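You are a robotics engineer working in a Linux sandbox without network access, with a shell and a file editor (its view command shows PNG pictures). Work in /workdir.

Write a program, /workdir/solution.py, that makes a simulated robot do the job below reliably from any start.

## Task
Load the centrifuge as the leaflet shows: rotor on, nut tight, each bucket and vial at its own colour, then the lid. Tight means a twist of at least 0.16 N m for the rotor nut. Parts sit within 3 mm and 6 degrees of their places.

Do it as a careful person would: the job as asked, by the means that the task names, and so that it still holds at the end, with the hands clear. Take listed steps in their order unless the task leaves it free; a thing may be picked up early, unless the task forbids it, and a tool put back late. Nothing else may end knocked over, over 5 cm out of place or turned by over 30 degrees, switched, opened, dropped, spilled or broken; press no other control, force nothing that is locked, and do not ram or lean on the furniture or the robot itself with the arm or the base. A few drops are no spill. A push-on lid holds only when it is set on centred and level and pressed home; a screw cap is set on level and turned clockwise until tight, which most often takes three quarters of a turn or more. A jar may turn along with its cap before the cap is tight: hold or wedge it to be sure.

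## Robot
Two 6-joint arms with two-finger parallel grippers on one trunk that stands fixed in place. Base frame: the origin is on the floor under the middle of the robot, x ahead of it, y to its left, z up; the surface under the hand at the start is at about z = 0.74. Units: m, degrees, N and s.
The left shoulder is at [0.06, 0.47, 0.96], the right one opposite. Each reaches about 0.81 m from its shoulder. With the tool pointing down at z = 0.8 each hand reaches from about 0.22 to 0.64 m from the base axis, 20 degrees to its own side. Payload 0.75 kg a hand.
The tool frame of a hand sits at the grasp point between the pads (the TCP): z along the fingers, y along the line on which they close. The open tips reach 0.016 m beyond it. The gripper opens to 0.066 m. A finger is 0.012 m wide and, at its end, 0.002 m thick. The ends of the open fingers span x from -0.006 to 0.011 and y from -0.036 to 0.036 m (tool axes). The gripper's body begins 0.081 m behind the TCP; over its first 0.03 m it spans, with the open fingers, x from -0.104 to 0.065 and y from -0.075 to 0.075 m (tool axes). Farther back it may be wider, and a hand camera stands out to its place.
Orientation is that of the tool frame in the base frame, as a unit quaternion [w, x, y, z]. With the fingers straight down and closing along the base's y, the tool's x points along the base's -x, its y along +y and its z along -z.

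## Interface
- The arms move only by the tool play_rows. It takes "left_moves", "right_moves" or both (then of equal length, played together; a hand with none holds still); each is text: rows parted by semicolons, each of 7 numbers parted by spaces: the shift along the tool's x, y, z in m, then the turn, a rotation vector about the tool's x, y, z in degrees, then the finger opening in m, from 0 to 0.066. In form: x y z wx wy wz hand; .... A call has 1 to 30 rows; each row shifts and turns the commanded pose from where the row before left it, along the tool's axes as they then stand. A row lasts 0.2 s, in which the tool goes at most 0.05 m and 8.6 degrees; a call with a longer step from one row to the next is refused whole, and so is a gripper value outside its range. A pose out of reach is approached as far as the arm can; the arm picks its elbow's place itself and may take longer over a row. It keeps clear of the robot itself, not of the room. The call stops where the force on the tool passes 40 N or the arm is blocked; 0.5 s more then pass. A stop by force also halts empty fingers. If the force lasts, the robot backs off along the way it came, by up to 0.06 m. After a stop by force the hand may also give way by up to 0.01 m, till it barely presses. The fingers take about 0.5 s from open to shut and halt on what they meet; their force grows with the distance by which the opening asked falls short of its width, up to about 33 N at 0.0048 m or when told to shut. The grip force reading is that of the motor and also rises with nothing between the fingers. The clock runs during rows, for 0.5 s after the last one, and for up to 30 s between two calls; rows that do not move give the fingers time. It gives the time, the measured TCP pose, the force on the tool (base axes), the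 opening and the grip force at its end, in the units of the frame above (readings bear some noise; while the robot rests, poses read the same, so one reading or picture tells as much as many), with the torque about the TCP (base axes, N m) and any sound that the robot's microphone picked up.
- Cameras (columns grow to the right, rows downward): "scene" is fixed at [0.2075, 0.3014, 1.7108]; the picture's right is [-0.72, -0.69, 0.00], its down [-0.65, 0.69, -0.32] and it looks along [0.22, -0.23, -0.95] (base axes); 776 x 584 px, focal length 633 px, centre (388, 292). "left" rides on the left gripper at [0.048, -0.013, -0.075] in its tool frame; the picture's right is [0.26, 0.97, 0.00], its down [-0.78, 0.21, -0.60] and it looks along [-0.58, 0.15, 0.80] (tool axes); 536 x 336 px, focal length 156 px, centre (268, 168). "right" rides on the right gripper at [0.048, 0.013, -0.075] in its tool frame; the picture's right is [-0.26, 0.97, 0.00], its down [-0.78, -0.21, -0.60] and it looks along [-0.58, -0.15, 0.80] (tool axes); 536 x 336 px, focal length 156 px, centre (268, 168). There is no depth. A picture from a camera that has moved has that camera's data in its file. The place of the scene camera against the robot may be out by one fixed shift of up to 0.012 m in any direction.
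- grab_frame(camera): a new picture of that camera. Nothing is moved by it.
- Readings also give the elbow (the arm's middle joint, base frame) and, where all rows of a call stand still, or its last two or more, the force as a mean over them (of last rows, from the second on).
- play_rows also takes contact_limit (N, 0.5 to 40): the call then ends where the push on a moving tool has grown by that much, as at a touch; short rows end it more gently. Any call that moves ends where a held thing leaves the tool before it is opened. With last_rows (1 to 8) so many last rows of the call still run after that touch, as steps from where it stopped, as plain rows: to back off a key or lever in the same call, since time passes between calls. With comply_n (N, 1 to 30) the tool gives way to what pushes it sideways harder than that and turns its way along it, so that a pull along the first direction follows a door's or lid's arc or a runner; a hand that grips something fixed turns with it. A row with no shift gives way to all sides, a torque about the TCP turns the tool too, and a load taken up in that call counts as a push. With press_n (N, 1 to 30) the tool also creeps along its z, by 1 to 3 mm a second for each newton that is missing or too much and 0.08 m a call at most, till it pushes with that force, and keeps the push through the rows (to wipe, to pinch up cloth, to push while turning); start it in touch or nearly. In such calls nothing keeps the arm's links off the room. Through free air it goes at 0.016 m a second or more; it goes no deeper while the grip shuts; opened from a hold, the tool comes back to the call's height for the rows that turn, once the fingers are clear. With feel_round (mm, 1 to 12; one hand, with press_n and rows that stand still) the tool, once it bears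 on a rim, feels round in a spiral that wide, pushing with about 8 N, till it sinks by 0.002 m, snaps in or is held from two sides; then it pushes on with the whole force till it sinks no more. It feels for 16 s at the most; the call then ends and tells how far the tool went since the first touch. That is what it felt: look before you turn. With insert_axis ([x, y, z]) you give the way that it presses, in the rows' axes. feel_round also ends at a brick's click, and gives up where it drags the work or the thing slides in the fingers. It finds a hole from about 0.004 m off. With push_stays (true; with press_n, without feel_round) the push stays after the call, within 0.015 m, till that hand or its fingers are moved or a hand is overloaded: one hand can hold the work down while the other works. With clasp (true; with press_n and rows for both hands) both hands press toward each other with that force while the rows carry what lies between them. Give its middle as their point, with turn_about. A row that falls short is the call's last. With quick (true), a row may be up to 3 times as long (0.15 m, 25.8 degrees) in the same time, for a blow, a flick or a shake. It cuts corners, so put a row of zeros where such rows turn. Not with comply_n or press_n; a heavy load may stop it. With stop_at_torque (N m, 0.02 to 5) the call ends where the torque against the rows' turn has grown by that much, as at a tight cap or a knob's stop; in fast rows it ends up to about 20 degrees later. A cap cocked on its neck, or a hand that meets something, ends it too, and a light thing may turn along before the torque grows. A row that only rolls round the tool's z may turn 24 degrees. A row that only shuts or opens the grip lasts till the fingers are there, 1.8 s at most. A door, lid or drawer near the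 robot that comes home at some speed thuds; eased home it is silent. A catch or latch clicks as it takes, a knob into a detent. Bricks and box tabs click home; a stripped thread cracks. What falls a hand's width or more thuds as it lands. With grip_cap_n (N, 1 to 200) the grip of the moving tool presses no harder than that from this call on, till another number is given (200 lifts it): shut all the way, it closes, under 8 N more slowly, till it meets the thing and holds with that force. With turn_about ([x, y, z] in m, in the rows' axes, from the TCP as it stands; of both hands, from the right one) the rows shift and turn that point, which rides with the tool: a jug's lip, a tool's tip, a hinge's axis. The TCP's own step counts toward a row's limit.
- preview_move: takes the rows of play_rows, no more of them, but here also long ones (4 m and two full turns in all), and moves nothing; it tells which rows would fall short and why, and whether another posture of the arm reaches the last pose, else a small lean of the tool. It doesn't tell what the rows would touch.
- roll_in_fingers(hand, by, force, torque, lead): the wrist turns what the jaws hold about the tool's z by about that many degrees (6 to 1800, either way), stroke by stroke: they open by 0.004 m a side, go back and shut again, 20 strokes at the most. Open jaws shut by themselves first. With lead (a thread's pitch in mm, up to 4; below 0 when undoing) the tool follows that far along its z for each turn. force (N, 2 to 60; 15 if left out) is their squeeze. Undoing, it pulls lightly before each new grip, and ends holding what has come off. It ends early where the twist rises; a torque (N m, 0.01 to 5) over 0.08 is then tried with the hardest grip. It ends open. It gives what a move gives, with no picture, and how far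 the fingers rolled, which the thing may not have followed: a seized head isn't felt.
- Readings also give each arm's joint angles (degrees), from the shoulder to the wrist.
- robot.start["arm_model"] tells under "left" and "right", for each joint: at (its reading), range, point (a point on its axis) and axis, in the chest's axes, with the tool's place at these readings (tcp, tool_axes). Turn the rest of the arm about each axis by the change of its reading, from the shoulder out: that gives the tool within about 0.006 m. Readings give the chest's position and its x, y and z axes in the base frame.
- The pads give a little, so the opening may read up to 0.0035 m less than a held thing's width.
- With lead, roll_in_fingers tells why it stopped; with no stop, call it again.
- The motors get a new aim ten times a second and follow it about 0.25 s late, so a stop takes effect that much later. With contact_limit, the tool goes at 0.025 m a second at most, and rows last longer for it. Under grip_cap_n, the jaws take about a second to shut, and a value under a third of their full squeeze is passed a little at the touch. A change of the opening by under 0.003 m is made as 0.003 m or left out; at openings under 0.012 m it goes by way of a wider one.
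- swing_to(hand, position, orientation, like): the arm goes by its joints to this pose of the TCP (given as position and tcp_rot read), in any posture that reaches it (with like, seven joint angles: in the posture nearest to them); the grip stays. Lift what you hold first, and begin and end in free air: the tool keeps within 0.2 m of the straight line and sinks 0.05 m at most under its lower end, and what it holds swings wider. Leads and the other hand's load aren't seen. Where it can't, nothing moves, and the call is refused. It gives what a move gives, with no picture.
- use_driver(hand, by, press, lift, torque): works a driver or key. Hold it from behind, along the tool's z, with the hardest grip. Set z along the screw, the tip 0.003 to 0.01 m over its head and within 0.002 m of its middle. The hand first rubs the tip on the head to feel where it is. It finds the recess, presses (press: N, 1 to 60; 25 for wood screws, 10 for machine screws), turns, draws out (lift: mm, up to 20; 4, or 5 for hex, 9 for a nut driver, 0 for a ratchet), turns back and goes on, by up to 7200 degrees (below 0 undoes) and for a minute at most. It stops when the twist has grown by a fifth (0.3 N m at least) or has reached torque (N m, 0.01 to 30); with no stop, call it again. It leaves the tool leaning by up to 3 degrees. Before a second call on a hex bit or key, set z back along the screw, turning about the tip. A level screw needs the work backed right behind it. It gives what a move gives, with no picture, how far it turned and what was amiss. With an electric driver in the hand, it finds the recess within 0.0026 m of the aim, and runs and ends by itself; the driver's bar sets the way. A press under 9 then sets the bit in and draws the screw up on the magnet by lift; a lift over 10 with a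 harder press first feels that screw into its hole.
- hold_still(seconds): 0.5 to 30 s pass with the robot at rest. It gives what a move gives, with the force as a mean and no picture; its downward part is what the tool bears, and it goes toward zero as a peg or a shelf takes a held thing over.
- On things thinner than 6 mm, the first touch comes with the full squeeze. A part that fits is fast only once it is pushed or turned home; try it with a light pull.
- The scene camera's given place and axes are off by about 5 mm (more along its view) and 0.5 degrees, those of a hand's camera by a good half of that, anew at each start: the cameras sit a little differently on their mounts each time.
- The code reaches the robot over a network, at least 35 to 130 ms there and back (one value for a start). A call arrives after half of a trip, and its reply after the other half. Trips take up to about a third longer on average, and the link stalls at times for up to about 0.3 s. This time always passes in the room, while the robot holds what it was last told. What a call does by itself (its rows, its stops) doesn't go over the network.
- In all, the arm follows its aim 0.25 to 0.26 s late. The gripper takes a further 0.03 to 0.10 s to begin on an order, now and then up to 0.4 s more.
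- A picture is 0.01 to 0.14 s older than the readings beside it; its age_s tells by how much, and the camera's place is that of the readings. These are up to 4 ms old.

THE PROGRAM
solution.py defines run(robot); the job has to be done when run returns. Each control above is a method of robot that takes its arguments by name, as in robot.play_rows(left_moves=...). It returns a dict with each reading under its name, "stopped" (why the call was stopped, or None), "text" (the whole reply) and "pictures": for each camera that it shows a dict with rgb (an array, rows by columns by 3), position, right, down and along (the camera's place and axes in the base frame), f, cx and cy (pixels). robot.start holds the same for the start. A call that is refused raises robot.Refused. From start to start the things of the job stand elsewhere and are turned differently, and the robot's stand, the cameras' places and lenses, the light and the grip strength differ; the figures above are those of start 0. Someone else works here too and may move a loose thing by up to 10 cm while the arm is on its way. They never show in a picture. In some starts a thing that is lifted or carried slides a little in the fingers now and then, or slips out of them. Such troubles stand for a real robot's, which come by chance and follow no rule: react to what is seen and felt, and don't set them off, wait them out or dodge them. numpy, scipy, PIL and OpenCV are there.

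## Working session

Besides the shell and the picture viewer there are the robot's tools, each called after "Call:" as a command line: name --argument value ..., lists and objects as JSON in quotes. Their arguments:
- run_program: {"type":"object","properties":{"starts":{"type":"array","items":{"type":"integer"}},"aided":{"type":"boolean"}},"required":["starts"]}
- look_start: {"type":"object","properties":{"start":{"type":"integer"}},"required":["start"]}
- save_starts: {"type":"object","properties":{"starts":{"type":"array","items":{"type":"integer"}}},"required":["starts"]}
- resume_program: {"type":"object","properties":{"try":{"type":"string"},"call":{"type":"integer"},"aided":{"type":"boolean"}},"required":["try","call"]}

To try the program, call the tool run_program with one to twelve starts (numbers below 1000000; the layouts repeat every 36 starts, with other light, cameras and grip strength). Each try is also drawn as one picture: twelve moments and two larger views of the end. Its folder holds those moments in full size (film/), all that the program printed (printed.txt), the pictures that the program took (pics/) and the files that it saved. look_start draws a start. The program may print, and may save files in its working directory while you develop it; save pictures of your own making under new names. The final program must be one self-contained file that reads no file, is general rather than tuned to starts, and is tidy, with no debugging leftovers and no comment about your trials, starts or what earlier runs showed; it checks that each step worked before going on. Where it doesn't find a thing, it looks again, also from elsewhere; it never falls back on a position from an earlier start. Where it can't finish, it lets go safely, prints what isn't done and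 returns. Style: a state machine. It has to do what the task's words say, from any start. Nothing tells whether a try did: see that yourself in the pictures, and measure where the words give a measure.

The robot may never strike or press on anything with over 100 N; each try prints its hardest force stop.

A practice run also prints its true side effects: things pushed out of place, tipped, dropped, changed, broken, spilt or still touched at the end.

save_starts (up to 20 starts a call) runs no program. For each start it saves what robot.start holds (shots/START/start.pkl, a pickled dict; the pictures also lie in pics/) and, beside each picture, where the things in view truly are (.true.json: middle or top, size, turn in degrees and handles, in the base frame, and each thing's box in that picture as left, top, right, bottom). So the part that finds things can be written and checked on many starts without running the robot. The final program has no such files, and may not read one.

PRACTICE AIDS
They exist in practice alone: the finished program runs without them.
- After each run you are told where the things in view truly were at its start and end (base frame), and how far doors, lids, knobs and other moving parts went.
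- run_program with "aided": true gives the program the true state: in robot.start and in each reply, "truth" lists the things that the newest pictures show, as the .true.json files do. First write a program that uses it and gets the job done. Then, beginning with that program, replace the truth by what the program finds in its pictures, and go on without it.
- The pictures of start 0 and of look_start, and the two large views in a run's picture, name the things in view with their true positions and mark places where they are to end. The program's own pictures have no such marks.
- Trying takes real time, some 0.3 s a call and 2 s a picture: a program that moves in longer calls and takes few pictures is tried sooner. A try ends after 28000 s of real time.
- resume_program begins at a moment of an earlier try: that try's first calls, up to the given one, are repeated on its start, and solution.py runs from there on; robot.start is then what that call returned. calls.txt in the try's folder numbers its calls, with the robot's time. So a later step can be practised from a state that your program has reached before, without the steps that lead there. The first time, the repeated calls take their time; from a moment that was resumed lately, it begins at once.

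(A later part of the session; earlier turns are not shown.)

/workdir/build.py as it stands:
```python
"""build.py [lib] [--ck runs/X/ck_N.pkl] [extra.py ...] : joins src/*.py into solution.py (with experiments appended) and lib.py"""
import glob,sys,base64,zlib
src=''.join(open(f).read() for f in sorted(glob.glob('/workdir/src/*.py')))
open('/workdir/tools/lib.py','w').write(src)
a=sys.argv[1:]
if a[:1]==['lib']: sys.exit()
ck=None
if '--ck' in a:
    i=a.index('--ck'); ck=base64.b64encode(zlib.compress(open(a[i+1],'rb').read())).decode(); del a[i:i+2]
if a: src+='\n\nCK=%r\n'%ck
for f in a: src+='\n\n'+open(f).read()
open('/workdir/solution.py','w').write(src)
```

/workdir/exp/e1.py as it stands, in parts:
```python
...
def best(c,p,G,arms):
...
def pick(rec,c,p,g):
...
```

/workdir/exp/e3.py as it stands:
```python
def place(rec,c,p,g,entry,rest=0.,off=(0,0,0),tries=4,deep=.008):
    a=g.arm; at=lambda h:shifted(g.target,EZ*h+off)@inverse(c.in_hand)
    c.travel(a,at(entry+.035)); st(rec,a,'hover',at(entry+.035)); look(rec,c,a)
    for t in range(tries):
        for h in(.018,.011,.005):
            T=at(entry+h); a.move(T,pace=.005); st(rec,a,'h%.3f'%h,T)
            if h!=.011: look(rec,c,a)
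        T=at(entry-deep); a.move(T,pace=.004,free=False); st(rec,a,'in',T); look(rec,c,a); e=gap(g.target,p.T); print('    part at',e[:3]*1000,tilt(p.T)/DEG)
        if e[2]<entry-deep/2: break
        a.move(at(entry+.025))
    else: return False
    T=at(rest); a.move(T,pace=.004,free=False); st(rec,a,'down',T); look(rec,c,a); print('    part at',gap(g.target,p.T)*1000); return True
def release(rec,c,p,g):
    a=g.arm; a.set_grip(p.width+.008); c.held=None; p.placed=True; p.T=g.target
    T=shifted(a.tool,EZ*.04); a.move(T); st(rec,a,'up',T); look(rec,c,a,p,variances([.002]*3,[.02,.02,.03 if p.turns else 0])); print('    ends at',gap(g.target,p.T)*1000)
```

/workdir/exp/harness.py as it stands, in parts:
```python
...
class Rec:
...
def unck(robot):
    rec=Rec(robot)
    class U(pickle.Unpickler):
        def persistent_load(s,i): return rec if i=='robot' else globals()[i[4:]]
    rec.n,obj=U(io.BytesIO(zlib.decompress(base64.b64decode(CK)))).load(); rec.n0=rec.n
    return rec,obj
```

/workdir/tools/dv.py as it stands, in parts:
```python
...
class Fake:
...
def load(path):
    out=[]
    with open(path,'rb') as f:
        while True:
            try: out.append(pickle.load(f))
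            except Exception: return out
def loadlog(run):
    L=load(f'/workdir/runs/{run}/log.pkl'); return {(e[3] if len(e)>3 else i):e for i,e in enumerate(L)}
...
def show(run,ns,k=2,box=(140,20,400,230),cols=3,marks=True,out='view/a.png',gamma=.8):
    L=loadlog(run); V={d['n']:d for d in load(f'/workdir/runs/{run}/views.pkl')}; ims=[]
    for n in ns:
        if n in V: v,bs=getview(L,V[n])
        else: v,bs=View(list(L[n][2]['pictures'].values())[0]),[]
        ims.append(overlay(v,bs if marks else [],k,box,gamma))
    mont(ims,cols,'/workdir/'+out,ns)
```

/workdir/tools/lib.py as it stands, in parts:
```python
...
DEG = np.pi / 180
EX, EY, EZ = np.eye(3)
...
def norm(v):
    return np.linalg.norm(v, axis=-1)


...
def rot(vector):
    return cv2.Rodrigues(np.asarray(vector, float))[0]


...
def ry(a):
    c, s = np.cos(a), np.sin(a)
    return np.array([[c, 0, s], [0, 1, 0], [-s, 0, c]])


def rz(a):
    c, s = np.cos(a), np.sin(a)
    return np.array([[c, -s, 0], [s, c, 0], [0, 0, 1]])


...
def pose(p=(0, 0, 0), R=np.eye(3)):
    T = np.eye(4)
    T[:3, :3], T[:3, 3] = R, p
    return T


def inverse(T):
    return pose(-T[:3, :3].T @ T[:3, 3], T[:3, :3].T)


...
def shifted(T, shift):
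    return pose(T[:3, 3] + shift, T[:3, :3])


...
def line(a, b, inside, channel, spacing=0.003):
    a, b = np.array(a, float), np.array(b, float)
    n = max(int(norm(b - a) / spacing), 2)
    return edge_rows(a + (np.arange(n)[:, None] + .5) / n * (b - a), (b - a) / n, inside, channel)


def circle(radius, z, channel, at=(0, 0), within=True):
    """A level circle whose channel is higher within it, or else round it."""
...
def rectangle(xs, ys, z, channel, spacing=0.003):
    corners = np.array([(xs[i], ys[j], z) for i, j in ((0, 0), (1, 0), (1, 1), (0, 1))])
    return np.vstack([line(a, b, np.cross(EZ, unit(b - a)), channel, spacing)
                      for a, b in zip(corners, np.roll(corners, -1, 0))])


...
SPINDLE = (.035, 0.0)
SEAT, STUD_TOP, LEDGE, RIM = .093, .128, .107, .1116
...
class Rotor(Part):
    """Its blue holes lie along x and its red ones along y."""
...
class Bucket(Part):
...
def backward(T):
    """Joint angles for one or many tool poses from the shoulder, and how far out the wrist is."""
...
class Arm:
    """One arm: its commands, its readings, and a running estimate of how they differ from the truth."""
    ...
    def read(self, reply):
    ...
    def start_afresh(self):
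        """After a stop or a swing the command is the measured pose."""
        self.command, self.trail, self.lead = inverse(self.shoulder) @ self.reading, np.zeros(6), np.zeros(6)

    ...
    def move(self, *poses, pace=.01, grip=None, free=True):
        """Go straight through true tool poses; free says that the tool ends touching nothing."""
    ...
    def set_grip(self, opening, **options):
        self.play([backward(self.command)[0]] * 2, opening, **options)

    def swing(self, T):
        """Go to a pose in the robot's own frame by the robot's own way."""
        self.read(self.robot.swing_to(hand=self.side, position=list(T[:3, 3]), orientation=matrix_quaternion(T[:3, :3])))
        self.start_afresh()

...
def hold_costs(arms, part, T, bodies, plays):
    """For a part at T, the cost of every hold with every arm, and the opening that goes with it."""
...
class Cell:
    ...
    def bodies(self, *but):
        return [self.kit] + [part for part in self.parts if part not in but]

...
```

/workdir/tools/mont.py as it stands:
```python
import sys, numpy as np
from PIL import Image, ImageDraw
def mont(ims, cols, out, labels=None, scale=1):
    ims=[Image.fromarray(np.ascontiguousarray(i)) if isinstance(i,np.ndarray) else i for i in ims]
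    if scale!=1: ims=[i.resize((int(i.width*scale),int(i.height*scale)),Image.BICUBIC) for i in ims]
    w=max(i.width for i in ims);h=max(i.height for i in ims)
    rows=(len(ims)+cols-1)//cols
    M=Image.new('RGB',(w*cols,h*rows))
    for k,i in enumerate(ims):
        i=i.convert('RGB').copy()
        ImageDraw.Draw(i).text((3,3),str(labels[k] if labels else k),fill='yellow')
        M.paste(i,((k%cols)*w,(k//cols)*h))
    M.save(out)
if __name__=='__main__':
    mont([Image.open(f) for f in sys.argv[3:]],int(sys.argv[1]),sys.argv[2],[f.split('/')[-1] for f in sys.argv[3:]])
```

```bash
cd /workdir && python -c "
import sys; sys.path.insert(0,'tools')
from dv import *
for run in ['010_start7','011_start7','010_start10']:
  L=loadlog(run); out=[]
  for n,e in L.items():
    if 'truth' in e[2] and e[0]=='grab_frame':
        t=[t for t in e[2]['truth'] if 'nut' in t['name']]; r=[t for t in e[2]['truth'] if t['name']=='rotor']
        if t and n>50: out.append('%d:%d/%.3f/%s'%(n,t[0]['yaw'],t[0]['centre'][2],r[0]['yaw'] if r else None))
  print(run,' '.join(out))
"
```

```text
010_start7 51:115/0.748/-90.0 54:115/0.748/-90.0 57:115/0.748/-90.0 59:115/0.748/-90.0 61:115/0.748/-90.0 64:116/0.748/-90.0 66:116/0.788/-90.0 68:-24/0.908/-90.0 70:-24/0.907/-90.0 73:-24/0.898/-90.0 75:-24/0.882/-90.0 77:-23/0.880/-90.0 81:-23/0.880/-90.0 83:-23/0.880/-90.0 88:-140/0.880/-90.0 90:-140/0.880/-90.0 95:100/0.880/-90.0 97:100/0.880/-90.0 101:-21/0.879/-90.0 103:-21/0.879/-90.0 108:-132/0.879/-90.0 110:-132/0.879/-90.0 114:114/0.879/-90.0 116:114/0.879/-90.0 120:2/0.879/-90.0 122:2/0.879/-90.0 126:-111/0.878/-90.0 128:-111/0.878/-90.0 132:135/0.878/-90.0 134:135/0.878/-90.0 139:22/0.878/-90.0 141:22/0.878/-90.0 146:-88/0.877/-90.0 148:-88/0.877/-90.0 153:156/0.877/-90.0 155:156/0.877/-90.0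 159:44/0.877/-90.0
011_start7 161:44/0.877/-90.0 165:-67/0.876/-90.0 167:-67/0.876/-90.0 171:-180/0.876/-90.0 173:-180/0.876/-90.0 177:66/0.876/-90.0 179:66/0.876/-90.0 183:-47/0.875/-90.0 185:-47/0.875/-90.0 189:-156/0.875/-90.0 191:-156/0.875/-90.0 195:92/0.875/-90.0 197:92/0.875/-90.0 201:-22/0.874/-90.0 203:-22/0.874/-90.0 207:-94/0.874/-90.0 209:-94/0.874/-90.0 213:-95/0.874/-90.0 215:-95/0.874/-90.0 219:-101/0.874/-90.0 221:-101/0.874/-90.0 225:-102/0.874/-90.0 227:-102/0.874/-90.0 231:-109/0.874/-90.0 233:-109/0.874/-90.0 237:-109/0.874/-90.0 239:-109/0.874/-90.0 243:-113/0.874/-90.0 245:-113/0.874/-90.0 249:-113/0.874/-90.0 251:-113/0.874/-90.0 256:-113/0.874/-90.0 258:-113/0.874/-90.0 263:-113/0.874/-90.0 265:-113/0.874/-90.0 269:-113/0.874/-90.0
010_start10 52:-56/0.881/-89.0 54:-56/0.880/-89.0 58:-56/0.880/-89.0 60:-56/0.880/-89.0 65:-142/0.880/-89.0 67:-142/0.880/-89.0 71:127/0.880/-89.0 73:127/0.880/-89.0 78:38/0.879/-89.0 80:39/0.879/-89.0 84:-54/0.879/-89.0 86:-51/0.879/-89.0 90:-143/0.879/-89.0 92:-140/0.879/-89.0 96:128/0.879/-89.0 98:129/0.879/-89.0 102:36/0.878/-89.0 104:38/0.878/-89.0 108:-53/0.878/-89.0 110:-52/0.878/-89.0 114:-142/0.878/-89.0 116:-142/0.878/-89.0 120:129/0.878/-89.0 122:132/0.878/-89.0 126:38/0.877/-89.0 128:42/0.877/-89.0 132:-51/0.877/-89.0
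```

```bash
cd /workdir && cat > exp/e5.py <<'E'
def get(c,k,col=None): return [p for p in c.parts if p.kind==k and p.colour==col and not p.placed]
def run(robot):
    rec,(c,p,g)=unck(robot); a=g.arm
    if p.kind=='rotor nut':
        a.set_grip(.04,grip_cap_n=200); a.move(shifted(a.tool,EZ*.04)); p.placed=True; p.T=pose((*SPINDLE,SEAT+.024))
    for kind,z,entry in (('bucket',SEAT+.008-.036,.036),):
      for col,at in Rotor.holes:
        G=pose((SPINDLE[0]+at[0],at[1],z))
        if any(q.placed and q.kind==kind and norm(q.T[:2,3]-G[:2,3])<.01 for q in c.parts): continue
        for p in get(c,kind,col):
            try: g=best(c,p,G,c.arms)
            except AssertionError: print('no plan',p,at); continue
            pick(rec,c,p,g); ok=place(rec,c,p,g,entry,.002,tries=3)
            if not ok: print('FAILED'); return
            release(rec,c,p,g); ck(rec,(c,p,g)); break
E
python build.py --ck runs/011_start7/ck_269.pkl exp/harness.py exp/e1.py exp/e3.py exp/e5.py
```

```text
(no output)
```

Call:
resume_program --try "011_start7" --call 269 --aided true

```text
start 7: the program ran to its end; ended at 614 s after 26 calls; force stops 0; side effects: none; picture: runs/012_start7/film.png
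truly, at the start (base frame, m): white centrifuge middle [0.467, 0.05, 0.814], turned -90.0 degrees; rotor middle [0.564, -0.171, 0.762], turned -138.0 degrees; red bucket middle [0.415, -0.11, 0.773], turned 90.0 degrees; red vial middle [0.383, 0.198, 0.78], turned 90.0 degrees; red bucket middle [0.29, -0.233, 0.773], turned 130.0 degrees; red vial middle [0.273, 0.203, 0.77], turned 4.0 degrees; blue bucket middle [0.365, -0.205, 0.773], turned 149.0 degrees; blue vial middle [0.309, 0.244, 0.78], turned -160.0 degrees; blue bucket middle [0.326, -0.064, 0.773], turned -100.0 degrees; blue vial middle [0.39, 0.299, 0.78], turned 106.0 degrees; centrifuge lid middle [0.545, 0.288, 0.778], turned -60.0 degrees; rotor nut middle [0.304, 0.365, 0.748], turned 115.0 degrees; green kit board middle [0.445, 0.05, 0.758], turned -90.0 degrees; sample label middle [0.536, -0.335, 0.815], turned -90.0 degrees; label feeder middle [0.571, -0.335, 0.777], turned -90.0 degrees
truly, at the end (base frame, m): white centrifuge middle [0.467, 0.051, 0.814], turned -90.0 degrees; rotor middle [0.48, 0.051, 0.854], turned -93.0 degrees; red bucket middle [0.415, -0.11, 0.773], turned 90.0 degrees; red vial middle [0.383, 0.198, 0.78], turned 90.0 degrees; red bucket middle [0.29, -0.233, 0.773], turned 130.0 degrees; red vial middle [0.273, 0.203, 0.77], turned 4.0 degrees; blue bucket middle [0.365, -0.205, 0.773], turned 149.0 degrees; blue vial middle [0.309, 0.244, 0.78], turned -160.0 degrees; blue bucket middle [0.44, 0.053, 0.839], turned -111.0 degrees; centrifuge lid middle [0.545, 0.288, 0.778], turned -60.0 degrees; rotor nut middle [0.48, 0.05, 0.874], turned -113.0 degrees; green kit board middle [0.445, 0.05, 0.758], turned -90.0 degrees; brown mailer left front ear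 middle [0.318, -0.505, 0.741], turned to -0.0 degrees (shut 90.0, open 0.0); brown mailer left wall top middle [0.415, -0.465, 0.741], turned to 0.0 degrees (shut 90.0, open 0.0); brown mailer left inner wall middle [0.415, -0.431, 0.741], turned to 0.0 degrees (shut 90.0, open 0.0); brown mailer left outer wall middle [0.415, -0.5, 0.741], turned to 0.0 degrees (shut 90.0, open 0.0)
truly, parts that move: brown mailer left front ear turns from 90 (shut) to 0 (open) degrees: -0 at the start, -0 to -0 on the way, -0 at the end; brown mailer left wall top turns from 90 (shut) to 0 (open) degrees: 0 at the start, 0 to 0 on the way, 0 at the end; brown mailer left inner wall turns from 90 (shut) to 0 (open) degrees: 0 at the start, 0 to 0 on the way, 0 at the end; brown mailer left outer wall turns from 90 (shut) to 0 (open) degrees: 0 at the start, 0 to 0 on the way, 0 at the end
0.4 -0. ][-0.   0.1  0. ] sd[0.3 0.5 0.4] part 58/82 [ 0.4  0.4 -0. ] 0.0
276 down      err [ 0.2 -0.4  1.2] [ 0.1  0.1 -0.2] tr [ 0.1  1.3 -0.9  0.9  1.1  0. ] F [ 0.5 -1.3  3.2] op 0.0434
277  look 104/111 d[-0.2  0.2 -0.5][-0.  -0.  -0.1] sd[0.2 0.4 0.5] part 51/73 [0.  0.1 0.1] -0.0
278 shut      err [-0.  -0.1 -0.1] [0.  0.1 0. ] tr [ 0.1  1.3 -0.9  0.9  1.1  0. ] F [-1.3  2.7  4.8] op 0.0275
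279  look 82/90 d[-0.1 -0.1 -0. ][-0. -0.  0.] sd[0.2 0.4 0.5] part 41/58 [0.2 0.3 0. ] -0.0
    hold err [-0.1   0.71 -0.11 -0.35 -1.08  0.92]
280 lift      err [-1.5 -1.   1.5] [-0.3  0.4  0.1] tr [ 0.1  1.2 -0.9  0.4  1.2  0.1] F [  7.4 -14.2  -3.7] op 0.0275
281  look 153/222 d[ 0.5  0.6 -0.9][-0.1 -0.1  0. ] sd[0.3 0.5 0.4] held 59/75 [-0.3 -0.2  0. ][ 0.3 -0.5 -0.1]
282 hover     err [ 2.1 -1.1  1.9] [-0.5 -0.5  0.5] tr [ 0.2  1.  -1.   0.6  0.8 -0.4] F [ 0.3 -1.8  3.4] op 0.0275
283  look 589/714 d[-0.7 -1.7 -1.2][-0.  -0.1  0.1] sd[0.2 0.2 0.2] held 50/76 [-0.   0.4  0.5][-0.3 -0.5  0.1]
284 h0.018    err [-1.3 -0.8 -1.7] [-0.  -0.1 -0.3] tr [-0.   0.9 -0.5  0.6  0.3 -0.3] F [ 0.9 -0.5  2.9] op 0.0275
285  look 522/644 d[0.2 0.1 0.1][-0. -0.  0.] sd[0.2 0.2 0.2] held 48/75 [ 0.7 -0.3 -0.7][-0.   1.1  0. ]
286 h0.011    err [-0.5  0.8 -0.7] [ 0.3  0.3 -0.1] tr [ 0.   1.  -0.6  0.6  0.7 -0.1] F [ 11.6 -12.2  -1.1] op 0.0275
287 h0.005    err [0.5 1.6 0.4] [ 0.  -0.2  0.4] tr [ 0.1  0.8 -0.2  0.9  0.5 -0.5] F [ 2.2 -3.2  2.6] op 0.0275
288  look 516/651 d[-0.  -0.2 -0.4][0.  0.1 0. ] sd[0.2 0.2 0.2] held 49/75 [-0.3  0.   0.6][-0.1 -1.1  0. ]
289 in        err [-0.6 -0.8  3.2] [-0. -0. -0.] tr [ 0.1  0.8 -0.2  0.9  0.5 -0.5] F [-7.2  8.7  2.3] op 0.0275
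290  look 484/656 d[0.2 0.1 0.4][ 0.1  0.  -0. ] sd[0.1 0.2 0.2] held 22/54 [-0.2 -0.5 -0.1][ 0.2 -0.2 -0.1]
    part at [-0.72 -1.11 31.79] 0.27653572843759494
291 down      err [1.9 0.  1.9] [-0.2 -0.2 -0.2] tr [ 0.1  0.8 -0.2  0.9  0.5 -0.5] F [ 0.7 -1.2  4.2] op 0.0275
292  look 357/589 d[0.3 0.2 0.1][0.  0.  0.1] sd[0.1 0.2 0.2] held 21/44 [0.1 0.4 0. ][-0.1 -0.1  0. ]
    part at [ 2.67  0.42  3.95 -4.67 -6.91 -2.23]
294 up        err [ 0.7  0.3 -0.3] [ 0.2 -0.  -0.2] tr [ 0.1  0.9 -0.5  1.   0.7 -0.3] F [ 2.3 -1.4 -5.3] op 0.0376
295  look 478/708 d[-0.1 -0.2  0.3][0.1 0.  0. ] sd[0.2 0.2 0.2] part 31/51 [0.6 1.7 0.5] 0.0
    ends at [ 0.64  1.71  0.45 -5.72  2.05  0.  ]
CHECKPOINT 295
no plan red bucket (0, 0.04)
no plan red bucket (0, 0.04)
no plan red bucket (0, -0.04)
no plan red bucket (0, -0.04)
```

```bash
cd /workdir && cat >> tools/dv.py <<'E'
def loadck(run,n):
    class U(pickle.Unpickler):
        def persistent_load(s,i): return None if i=='robot' else getattr(lib,i[4:])
    return U(open(f'/workdir/runs/{run}/ck_{n}.pkl','rb')).load()[1]
E
python -c "
import sys; sys.path.insert(0,'tools')
from dv import *
c,p,g=loadck('012_start7',295)
for p in c.parts:
    if p.kind=='bucket' and not p.placed:
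        t=time.time();A,_=hold_costs(c.arms,p,p.T,c.bodies(p),(.007,.003)); print(p,p.T[:3,3],time.time()-t); print(A.min(2).round(1))
for col,at in Rotor.holes:
    b=Bucket(None,'red');B,_=hold_costs(c.arms,b,pose((SPINDLE[0]+at[0],at[1],.065)),[q for q in c.bodies() if getattr(q,'kind','')!='bucket'],(.003,)); print(at); print(B.min(2).round(1))
show('012_start7',[273,275,279,281,288,290,292,295],k=3,box=(190,50,350,200),cols=4)
"
```

```text
red bucket [-0.03 -0.16  0.  ] 0.24432706832885742
[[ inf 12.2  7.5  6.   7.4  inf  inf  inf  inf  inf  inf  inf  4.8  3.6  3.3  8.7  inf]
 [ 8.6  5.8  4.3  3.1  2.1  1.2  0.5  0.1  0.1  0.   0.   0.1  1.   2.   2.5  3.2  3.9]]
red bucket [-0.15 -0.28  0.  ] 0.20441985130310059
[[9.6 8.3 inf inf inf inf inf inf inf inf inf inf inf inf inf 3.3 4.8]
 [6.9 5.2 3.7 2.6 1.7 0.9 0.4 0.1 0.1 0.  0.4 1.3 2.  2.5 3.  3.5 4.1]]
blue bucket [-0.08 -0.26  0.  ] 0.22416067123413086
[[inf 8.6 inf inf inf inf inf inf inf inf inf inf inf inf inf 3.5 4.9]
 [7.5 5.3 3.8 2.6 1.7 0.9 0.4 0.1 0.1 0.  0.  0.7 1.8 2.3 2.8 3.3 4.2]]
(0.04, 0)
[[inf inf inf inf inf inf inf inf inf inf inf inf inf inf inf inf inf]
 [inf inf inf inf inf inf inf inf inf inf inf inf inf inf inf inf inf]]
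(-0.04, 0)
[[inf inf inf inf inf inf 4.4 3.9 3.6 2.4 3.  inf inf inf inf inf inf]
 [inf inf inf inf inf inf inf inf inf inf inf inf inf inf inf inf inf]]
(0, 0.04)
[[inf inf inf inf inf inf inf 4.2 4.  2.6 inf inf inf inf inf inf inf]
 [inf inf inf inf inf inf inf inf inf inf inf inf inf inf inf inf inf]]
(0, -0.04)
[[inf inf inf inf inf inf inf inf inf inf inf inf inf inf inf inf inf]
 [inf inf inf inf inf inf inf inf inf inf inf inf inf inf inf inf inf]]
```

View /workdir/view/a.png

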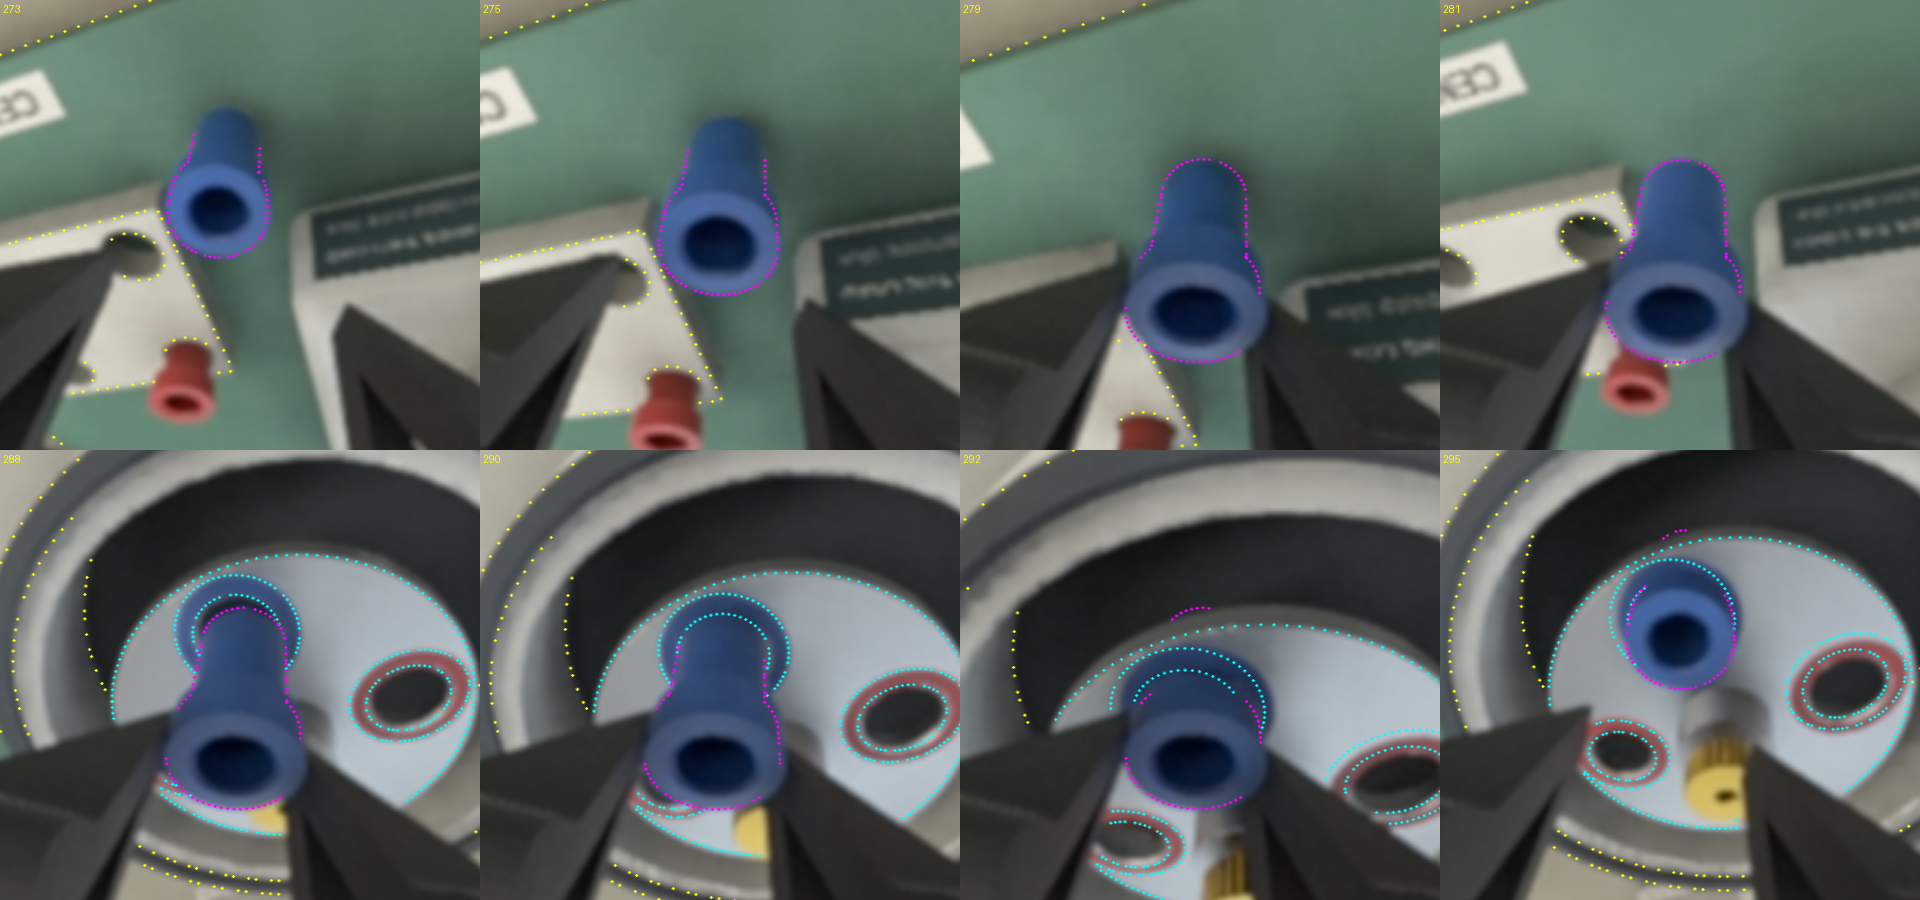

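```bash
cd /workdir && cat > tools/joints.py <<'E'
from dv import *
def series(runs,side):
    """per play_rows call: aims (n x 6), final q"""
    out=[]; a=None
    for run in runs:
        L=loadlog(run)
        for n in sorted(L):
            name,k,r=L[n][:3]
            if name=='start':
                if a is None: a=Arm(Fake(r),side)
                continue
            if name=='swing_to' and k['hand']==side: a.read(r); a.start_afresh()
            if name=='play_rows' and side+'_moves' in k:
                aims=[]; q0=a.q
                for row in k[side+'_moves'].split(';'):
                    x=np.array(row.split(),float); a.command=a.command@pose(x[:3],rot(x[3:6]*DEG)); aims.append(backward(a.command)[0])
                a.read(r); out.append(dict(n=n,aims=np.array(aims),q0=q0,q=a.q,raw=np.array(r[side+'_joint angles']),F=a.force,op=a.opening,ff=r[side+'_finger_force'],cmd=a.command,rd=inverse(a.shoulder)@a.reading))
                if r['stopped']: a.start_afresh()
    return out
if __name__=='__main__':
    S=series(sys.argv[2:],sys.argv[1]); prev=None
    for s in S:
        if prev is not None:
            print('%3d'%s['n'],'rows %2d'%len(s['aims']),'daim',' '.join('%6.2f'%x for x in (s['aims'][-1]-prev)/DEG),'| dq',' '.join('%6.2f'%x for x in (s['q']-s['q0'])/DEG),'| q-aim',' '.join('%5.2f'%x for x in (s['q']-s['aims'][-1])/DEG),'| q3 %3d'%(s['q'][2]/DEG))
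        prev=s['aims'][-1]
E
cd tools && python joints.py right 010_start7 | head -42
```

```text
  8 rows  4 daim  -0.54   2.91  -0.84  -1.50  -2.33   2.07 | dq  -0.49   2.77  -0.48  -1.90  -2.69   2.10 | q-aim -0.04 -0.10  0.66 -0.99  0.25  0.72 | q3  82
 10 rows  5 daim   0.55   2.67  -0.35  -1.50  -2.02   2.07 | dq   0.33   2.58  -0.42  -1.90  -1.81   2.40 | q-aim -0.25 -0.19  0.59 -1.38  0.46  1.05 | q3  82
 12 rows  2 daim  -0.41   0.09   0.29   0.80  -0.18  -0.51 | dq  -0.16   0.15  -0.07   1.61  -0.00  -1.40 | q-aim  0.00 -0.13  0.23 -0.58  0.63  0.16 | q3  82
 13 rows  2 daim   0.00   0.00   0.00   0.00   0.00   0.00 | dq  -0.13   0.01   0.00  -0.10  -0.20   0.10 | q-aim -0.12 -0.12  0.23 -0.68  0.43  0.26 | q3  82
 15 rows  9 daim  -0.09  -6.80  -0.64   3.54   5.54  -4.26 | dq   0.01  -4.59  -0.62   3.30   5.81  -3.90 | q-aim -0.03  2.09  0.24 -0.92  0.70  0.62 | q3  81
 17 rows 18 daim  15.44  11.02 -41.35  26.66  26.79 -49.33 | dq  15.47  10.71 -41.40  26.79  26.51 -49.70 | q-aim -0.00  1.79  0.20 -0.79  0.43  0.25 | q3  40
 19 rows  5 daim  -0.67   2.59   2.12   0.36  -1.93  -0.15 | dq  -0.50   1.74   1.24  -0.00  -1.44   0.00 | q-aim  0.17  0.94 -0.68 -1.15  0.92  0.40 | q3  41
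 21 rows  2 daim   0.40  -2.86   1.72   0.51  -1.48  -0.39 | dq  -0.03  -0.87   1.88   0.59  -1.64  -0.60 | q-aim -0.26  2.93 -0.52 -1.07  0.77  0.19 | q3  43
 22 rows  2 daim   0.11   1.84   0.61  -0.04  -0.82   0.21 | dq   0.06  -0.03   1.16   0.22  -1.03   0.00 | q-aim -0.31  1.06  0.03 -0.82  0.56 -0.02 | q3  44
 24 rows  5 daim   0.08   1.08   0.85  -0.43  -1.75  -0.32 | dq   0.08   0.42   0.20  -0.20  -1.01  -0.10 | q-aim -0.31  0.40 -0.62 -0.59  1.30  0.20 | q3  44
 26 rows  4 daim  -0.24  -3.36  -4.43  -0.40   5.23   1.19 | dq   0.04  -1.12  -3.49  -0.79   4.53   1.20 | q-aim -0.03  2.64  0.32 -0.98  0.60  0.21 | q3  41
 27 rows  4 daim  -0.19   2.20   2.57   1.22  -2.63  -1.25 | dq  -0.10   0.17   1.39   1.10  -2.20  -1.10 | q-aim  0.05  0.61 -0.86 -1.10  1.03  0.36 | q3  42
 29 rows  4 daim   0.32   0.13   1.50  -0.86  -1.12   0.56 | dq  -0.00   0.06   2.28  -0.70  -1.75   0.60 | q-aim -0.27  0.55 -0.09 -0.94  0.40  0.40 | q3  45
 30 rows  2 daim   0.11   0.28  -0.10   0.92  -0.33  -0.87 | dq   0.14   0.44  -0.09   0.49   0.04  -0.90 | q-aim -0.24  0.71 -0.08 -1.37  0.77  0.36 | q3  45
 32 rows  4 daim  -0.41   0.38   1.59   0.15  -2.32   0.19 | dq  -0.17   0.05   0.70   0.61  -2.32   0.10 | q-aim -0.00  0.37 -0.97 -0.92  0.77  0.27 | q3  45
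 34 rows  4 daim  -0.12  -8.71   8.96   1.47  -8.76   0.66 | dq  -0.06  -6.59   9.80   1.08  -9.00   1.10 | q-aim  0.05  2.48 -0.12 -1.30  0.54  0.71 | q3  55
 35 rows  3 daim   0.26   2.50   0.67   0.06  -0.82  -1.54 | dq   0.02   0.17   1.02   0.31  -0.99  -1.70 | q-aim -0.19  0.15  0.23 -1.05  0.36  0.54 | q3  56
 37 rows  3 daim   0.13   0.24   1.55   0.16  -2.37   0.58 | dq  -0.00   0.60   1.10   0.10  -1.90   0.20 | q-aim -0.32  0.52 -0.22 -1.11  0.84  0.16 | q3  57
 38 rows  2 daim   0.03   0.00   0.94   0.22  -1.32  -0.48 | dq   0.04  -0.04   1.53   0.11  -1.97   0.00 | q-aim -0.30  0.48  0.37 -1.22  0.19  0.64 | q3  59
 40 rows  4 daim  -0.26   0.82   0.50   0.64  -1.17  -0.81 | dq   0.03   0.43   0.46   0.31  -1.14  -0.70 | q-aim -0.02  0.09  0.34 -1.55  0.23  0.75 | q3  59
 42 rows  4 daim  -0.07  -3.90  -3.76  -1.50   5.50   1.71 | dq   0.02  -0.89  -4.46  -0.92   6.03   1.10 | q-aim  0.08  3.10 -0.37 -0.96  0.76  0.14 | q3  55
 43 rows  3 daim  -0.06  -0.28   3.20   0.90  -3.00  -0.39 | dq  -0.03  -0.79   3.25   0.52  -3.24  -0.10 | q-aim  0.11  2.59 -0.31 -1.35  0.51  0.43 | q3  58
 45 rows  3 daim  -0.05   2.86  -1.13   0.10  -0.23  -0.57 | dq  -0.18   0.89  -0.77   0.30   0.23  -0.50 | q-aim -0.01  0.62  0.05 -1.14  0.97  0.50 | q3  57
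 46 rows  3 daim   0.44   0.37   1.91  -0.19  -1.30  -0.01 | dq   0.13   0.24   1.47   0.09  -1.51  -0.10 | q-aim -0.33  0.49 -0.39 -0.86  0.76  0.41 | q3  59
 48 rows  4 daim  -0.16   0.98   0.49   0.47  -1.56  -0.47 | dq   0.03   0.86   0.61   0.11  -1.38  -0.30 | q-aim -0.13  0.38 -0.27 -1.22  0.94  0.58 | q3  59
 50 rows  4 daim  -0.17   0.71   0.83   0.36  -1.51  -0.44 | dq  -0.06   0.59   0.79   0.59  -1.54  -0.80 | q-aim -0.02  0.26 -0.31 -1.00  0.92  0.23 | q3  60
 52 rows  2 daim   0.00   0.00   0.00   0.00   0.00   0.00 | dq  -0.02   0.01   0.03   0.01  -0.07   0.00 | q-aim -0.04  0.27 -0.27 -0.98  0.85  0.23 | q3  60
 53 rows  6 daim  -0.01  -4.76  -3.83  -1.60   6.34   1.74 | dq   0.02  -3.24  -2.67  -1.50   5.45   1.90 | q-aim -0.01  1.79  0.89 -0.88 -0.05  0.39 | q3  57
 55 rows 22 daim -46.56 -65.05  56.73  -8.15  46.38  15.33 | dq -46.26 -66.12  54.93  -7.32  46.43  15.20 | q-aim  0.29  0.72 -0.91 -0.05  0.00  0.25 | q3 112
```

```bash
cd /workdir/tools && cat > jfit.py <<'E'
from joints import *
D=[(r,s,series(r,s)) for r,s in ((['009_start31'],'right'),(['010_start7','011_start7','012_start7'],'left'),(['010_start7'],'right'),(['010_start10'],'left'),(['010_start10'],'right'))]
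import matplotlib; matplotlib.use('Agg'); import matplotlib.pyplot as plt
fig,ax=plt.subplots(6,5,figsize=(19,11))
for c,(r,side,S) in enumerate(D):
    S=[s for s in S if not(s['ff']>3 and abs(s['q']-s['q0']).max()>30*DEG and len(s['aims'])>15 and s['op']<.026 and s['n']>60)]
    for j in range(6):
        for i,s in enumerate(S[:70]):
            d=s['q'][j]-s['q0'][j]; big=abs(s['q']-s['q0']).max()>12*DEG
            last=[x for x in np.diff(np.r_[s['q0'][j],s['aims'][:,j]])[1:] if abs(x)>.02*DEG]
            sg=np.sign(last[-1]) if big and last else np.sign(d) if abs(d)>[.06,.15,.15,.15,.15,.15][j]*DEG else 0
            ax[j,c].plot(i,(s['q'][j]-s['aims'][-1][j])/DEG,'s' if big else 'o',ms=4,color={1:'r',-1:'b',0:'0.7'}[sg])
        ax[j,c].grid()
    ax[0,c].set_title(r[0]+side)
plt.tight_layout(); plt.savefig('../view/a.png',dpi=85)
E
python jfit.py 2>&1 | tail -3
```

```text
    import matplotlib; matplotlib.use('Agg'); import matplotlib.pyplot as plt
    ^^^^^^^^^^^^^^^^^
ModuleNotFoundError: No module named 'matplotlib'
```

```bash
cd /workdir/tools && cat > jfit.py <<'E'
from joints import *
D=[(r,s,series(r,s)) for r,s in ((['009_start31'],'right'),(['010_start7','011_start7','012_start7'],'left'),(['010_start7'],'right'),(['010_start10'],'left'),(['010_start10'],'right'))]
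im=np.full((6*170,5*340,3),255,np.uint8); rng=[.5,3.5,2,2,2,1.5]
for c,(r,side,S) in enumerate(D):
    S=[s for s in S if not(s['ff']>3 and s['op']<.026 and s['n']>60 and side=='left')]
    for j in range(6):
        y=lambda v:int(j*170+85-v/rng[j]*80)
        cv2.rectangle(im,(c*340,j*170),(c*340+339,j*170+169),(0,0,0)); cv2.line(im,(c*340,y(0)),(c*340+339,y(0)),(200,200,200))
        cv2.putText(im,'J%d +-%.1f %s'%(j+1,rng[j],r[0][4:]+side),(c*340+3,j*170+12),0,.4,(0,0,0))
        for i,s in enumerate(S[:55]):
            d=s['q'][j]-s['q0'][j]; big=abs(s['q']-s['q0']).max()>12*DEG
            last=[x for x in np.diff(np.r_[s['q0'][j],s['aims'][:,j]])[1:] if abs(x)>.02*DEG]
            sg=np.sign(last[-1]) if big and last else np.sign(d) if abs(d)>[.06,.15,.15,.15,.15,.15][j]*DEG else 0
            cv2.circle(im,(c*340+5+i*6,y((s['q'][j]-s['aims'][-1][j])/DEG)),3,{1:(255,0,0),-1:(0,0,255),0:(170,170,170)}[sg],1 if big else -1)
mont([im],1,'../view/a.png',[''])
E
python jfit.py 2>&1 | tail -3
```

```text
(no output)
```

View /workdir/view/a.png

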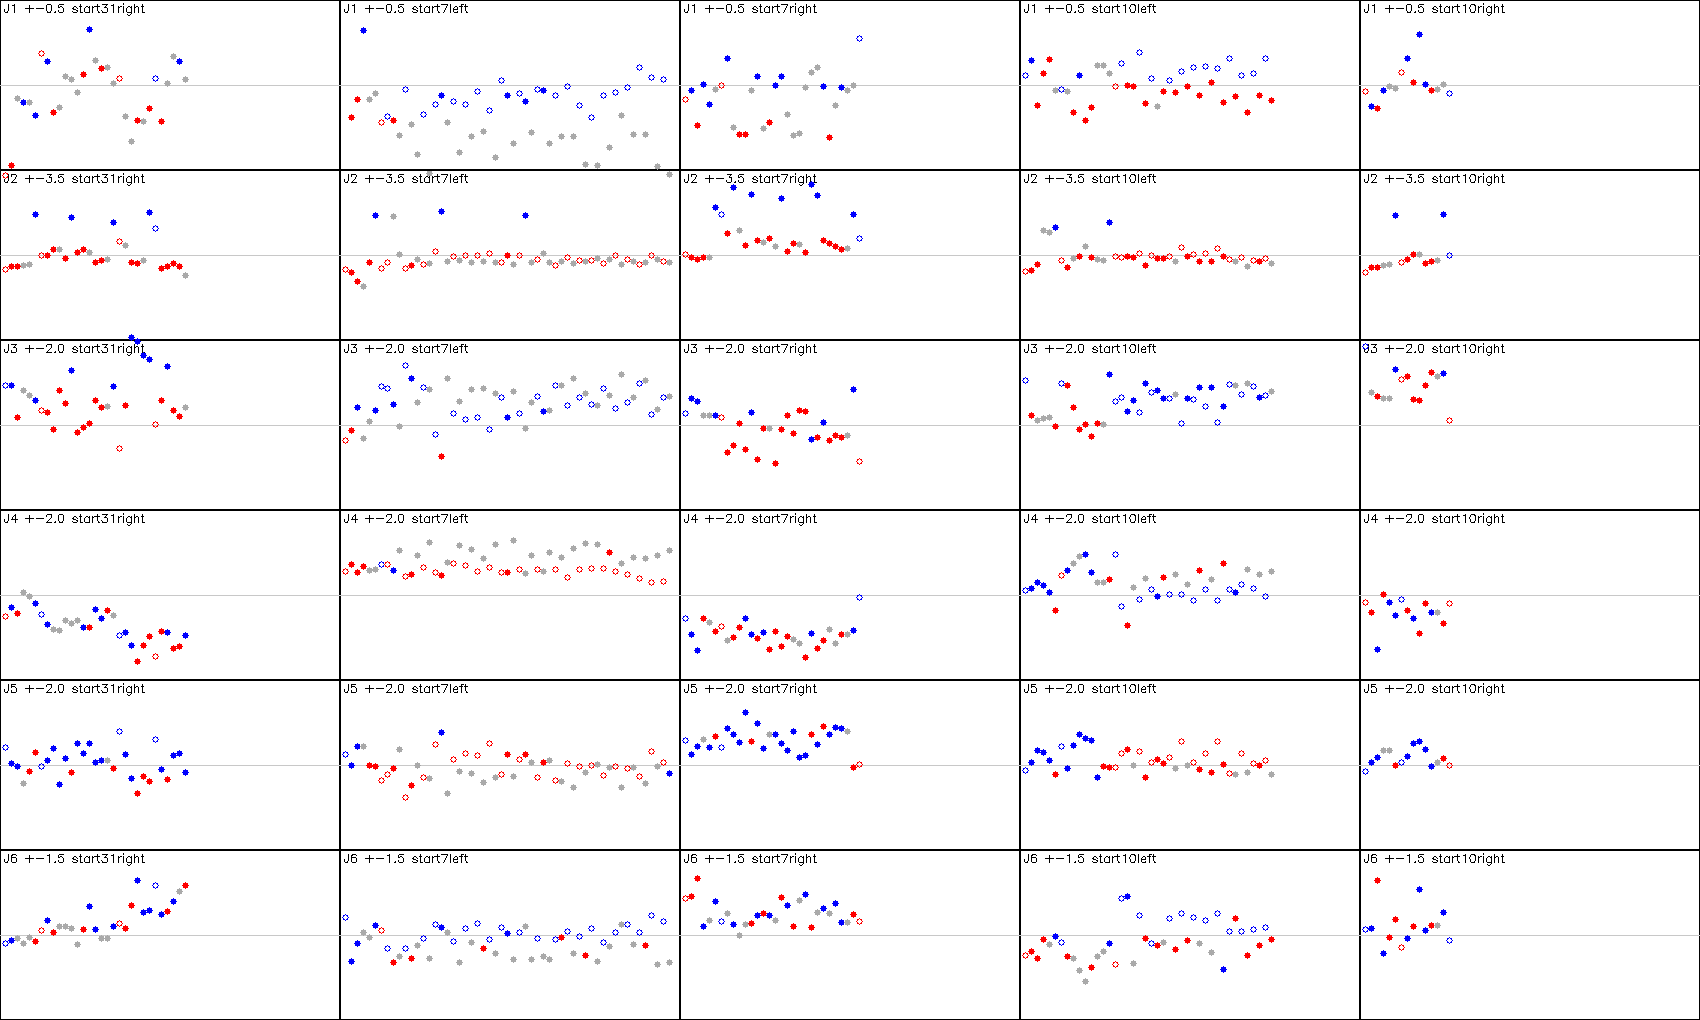

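```bash
cd /workdir && cat > exp/e6.py <<'E'
def run(robot):
    rec=Rec(robot); a=Arm(rec,'right'); R=rz(45*DEG)@ry(np.pi-25*DEG)
    a.swing(pose((.5,-.03,.98),R)); a.move(pose((.5,-.03,.93),R))
    d=lambda v:' '.join('%.6f'%x for x in R.T@np.array(v)*.001)+' 0 0 0 0.066'
    def go(tag,*rows):
        r=rec.play_rows(right_moves='; '.join(d(v) for v in rows)); a.read(r); p=rz(-45*DEG)@(a.reading[:3,3]-[.5,-.03,.93])*1000
        print('%-6s'%tag,' '.join('%7.2f'%x for x in a.q/DEG),'|',' '.join('%6.1f'%x for x in p))
    U,D,Z=(0,0,25),(0,0,-25),(0,0,0)
    for k in range(6): go('A',U,Z,D)
    for k in range(6): go('B',U,Z,D,Z,Z)
    for k in range(6): go('C',U,Z,*[(0,0,-5)]*5)
    for k in range(6): go('D',U,Z,(0,0,-24),(0,0,-.5),(0,0,-.5))
    for k in range(6): go('E',(0,0,.01),(0,0,-.01))
    for k in range(6): go('F',(0,0,1),(0,0,-1))
    for k in range(8): go('G',(0,0,-1))
E
python build.py exp/harness.py exp/e6.py
```

```text
(no output)
```

Call:
run_program --starts '[7]' --aided true

```text
start 7: the program ran to its end; ended at 60 s after 46 calls; force stops 0; side effects: none; picture: runs/013_start7/film.png
truly, at the start (base frame, m): white centrifuge middle [0.467, 0.05, 0.814], turned -90.0 degrees; rotor middle [0.564, -0.171, 0.762], turned -138.0 degrees; red bucket middle [0.415, -0.11, 0.773], turned 90.0 degrees; red vial middle [0.383, 0.198, 0.78], turned 90.0 degrees; red bucket middle [0.29, -0.233, 0.773], turned 130.0 degrees; red vial middle [0.273, 0.203, 0.77], turned 4.0 degrees; blue bucket middle [0.365, -0.205, 0.773], turned 149.0 degrees; blue vial middle [0.309, 0.244, 0.78], turned -160.0 degrees; blue bucket middle [0.326, -0.064, 0.773], turned -100.0 degrees; blue vial middle [0.39, 0.299, 0.78], turned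 106.0 degrees; centrifuge lid middle [0.545, 0.288, 0.778], turned -60.0 degrees; rotor nut middle [0.304, 0.365, 0.748], turned 115.0 degrees; green kit board middle [0.445, 0.05, 0.758], turned -90.0 degrees; sample label middle [0.536, -0.335, 0.815], turned -90.0 degrees; label feeder middle [0.571, -0.335, 0.777], turned -90.0 degrees
truly, at the end (base frame, m): white centrifuge middle [0.467, 0.05, 0.814], turned -90.0 degrees; rotor middle [0.564, -0.171, 0.762], turned -138.0 degrees; red bucket middle [0.415, -0.11, 0.773], turned 90.0 degrees; red vial middle [0.383, 0.198, 0.78], turned 90.0 degrees; red bucket middle [0.29, -0.233, 0.773], turned 130.0 degrees; red vial middle [0.273, 0.203, 0.77], turned 4.0 degrees; blue bucket middle [0.365, -0.205, 0.773], turned 149.0 degrees; blue vial middle [0.309, 0.244, 0.78], turned -160.0 degrees; blue bucket middle [0.326, -0.064, 0.773], turned -100.0 degrees; blue vial middle [0.39, 0.299, 0.78], turned 106.0 degrees; centrifuge lid middle [0.545, 0.288, 0.778], turned -60.0 degrees; rotor nut middle [0.304, 0.365, 0.748], turned 115.0 degrees; green kit board middle [0.445, 0.05, 0.758], turned -90.0 degrees; sample label middle [0.536, -0.335, 0.815], turned -90.0 degrees; centrifuge leaflet middle [0.806, 0.08, 0.873], turned -85.0 degrees; label feeder middle [0.571, -0.335, 0.777], turned -90.0 degrees
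8.3
C        45.22   41.63   56.43   -0.39   57.36    0.30 |    2.1    1.3   -9.6
C        45.22   41.64   56.44   -0.39   57.26    0.30 |    2.4    1.3   -9.6
C        45.23   41.67   56.43   -0.39   57.38    0.30 |    2.1    1.3  -10.0
C        45.21   41.68   56.52   -0.40   57.37    0.30 |    1.7    1.1  -10.7
C        45.20   41.67   56.29   -0.40   57.53    0.20 |    2.1    1.0   -9.3
C        45.21   41.68   56.14   -0.40   57.59    0.20 |    2.5    1.1   -8.5
D        45.22   41.70   56.42   -0.40   57.56    0.20 |    1.5    1.2  -10.5
D        45.22   41.68   56.36   -0.39   57.61    0.30 |    1.6    1.3  -10.0
D        45.22   41.90   55.54   -0.40   57.88    0.30 |    3.7    1.2   -7.3
D        45.23   41.90   56.26   -0.39   57.49    0.30 |    2.2    1.3  -11.5
D        45.21   41.93   55.86   -0.40   57.68    0.20 |    3.1    1.1   -9.5
D        45.25   41.91   56.33   -0.39   57.46    0.20 |    2.0    1.6  -12.1
E        45.24   41.92   56.34   -0.39   57.47    0.20 |    1.9    1.5  -12.3
E        45.24   41.88   56.45   -0.39   57.39    0.20 |    1.8    1.5  -12.5
E        45.22   41.90   56.45   -0.40   57.38    0.20 |    1.8    1.2  -12.7
E        45.22   41.91   56.47   -0.40   57.40    0.20 |    1.6    1.2  -12.9
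E        45.22   41.92   56.47   -0.40   57.40    0.20 |    1.6    1.2  -13.0
E        45.21   41.93   56.48   -0.40   57.40    0.20 |    1.6    1.1  -13.2
F        45.21   41.92   56.49   -0.40   57.42    0.20 |    1.5    1.1  -13.2
F        45.21   41.92   56.48   -0.40   57.41    0.20 |    1.6    1.1  -13.1
F        45.21   41.92   56.47   -0.40   57.49    0.20 |    1.3    1.1  -13.2
F        45.21   41.92   56.46   -0.40   57.48    0.20 |    1.4    1.1  -13.1
F        45.21   41.97   56.20   -0.40   57.65    0.20 |    1.8    1.1  -12.2
F        45.22   41.99   56.15   -0.40   57.69    0.30 |    1.9    1.2  -12.1
G        45.22   42.00   56.13   -0.40   57.67    0.30 |    2.1    1.2  -12.1
G        45.22   42.02   56.13   -0.40   57.66    0.30 |    2.1    1.2  -12.3
G        45.22   42.03   56.23   -0.39   57.16    0.30 |    3.3    1.3  -12.3
G        45.22   42.05   56.24   -0.39   57.06    0.30 |    3.5    1.3  -12.4
G        45.23   42.02   56.34   -0.39   56.87    0.30 |    3.7    1.3  -12.5
G        45.23   42.05   56.32   -0.39   56.88    0.30 |    3.7    1.3  -12.8
G        45.22   42.06   56.32   -0.39   56.77    0.30 |    4.1    1.3  -12.7
G        45.23   42.07   56.71   -0.39   56.46    0.30 |    3.5    1.4  -14.9
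```

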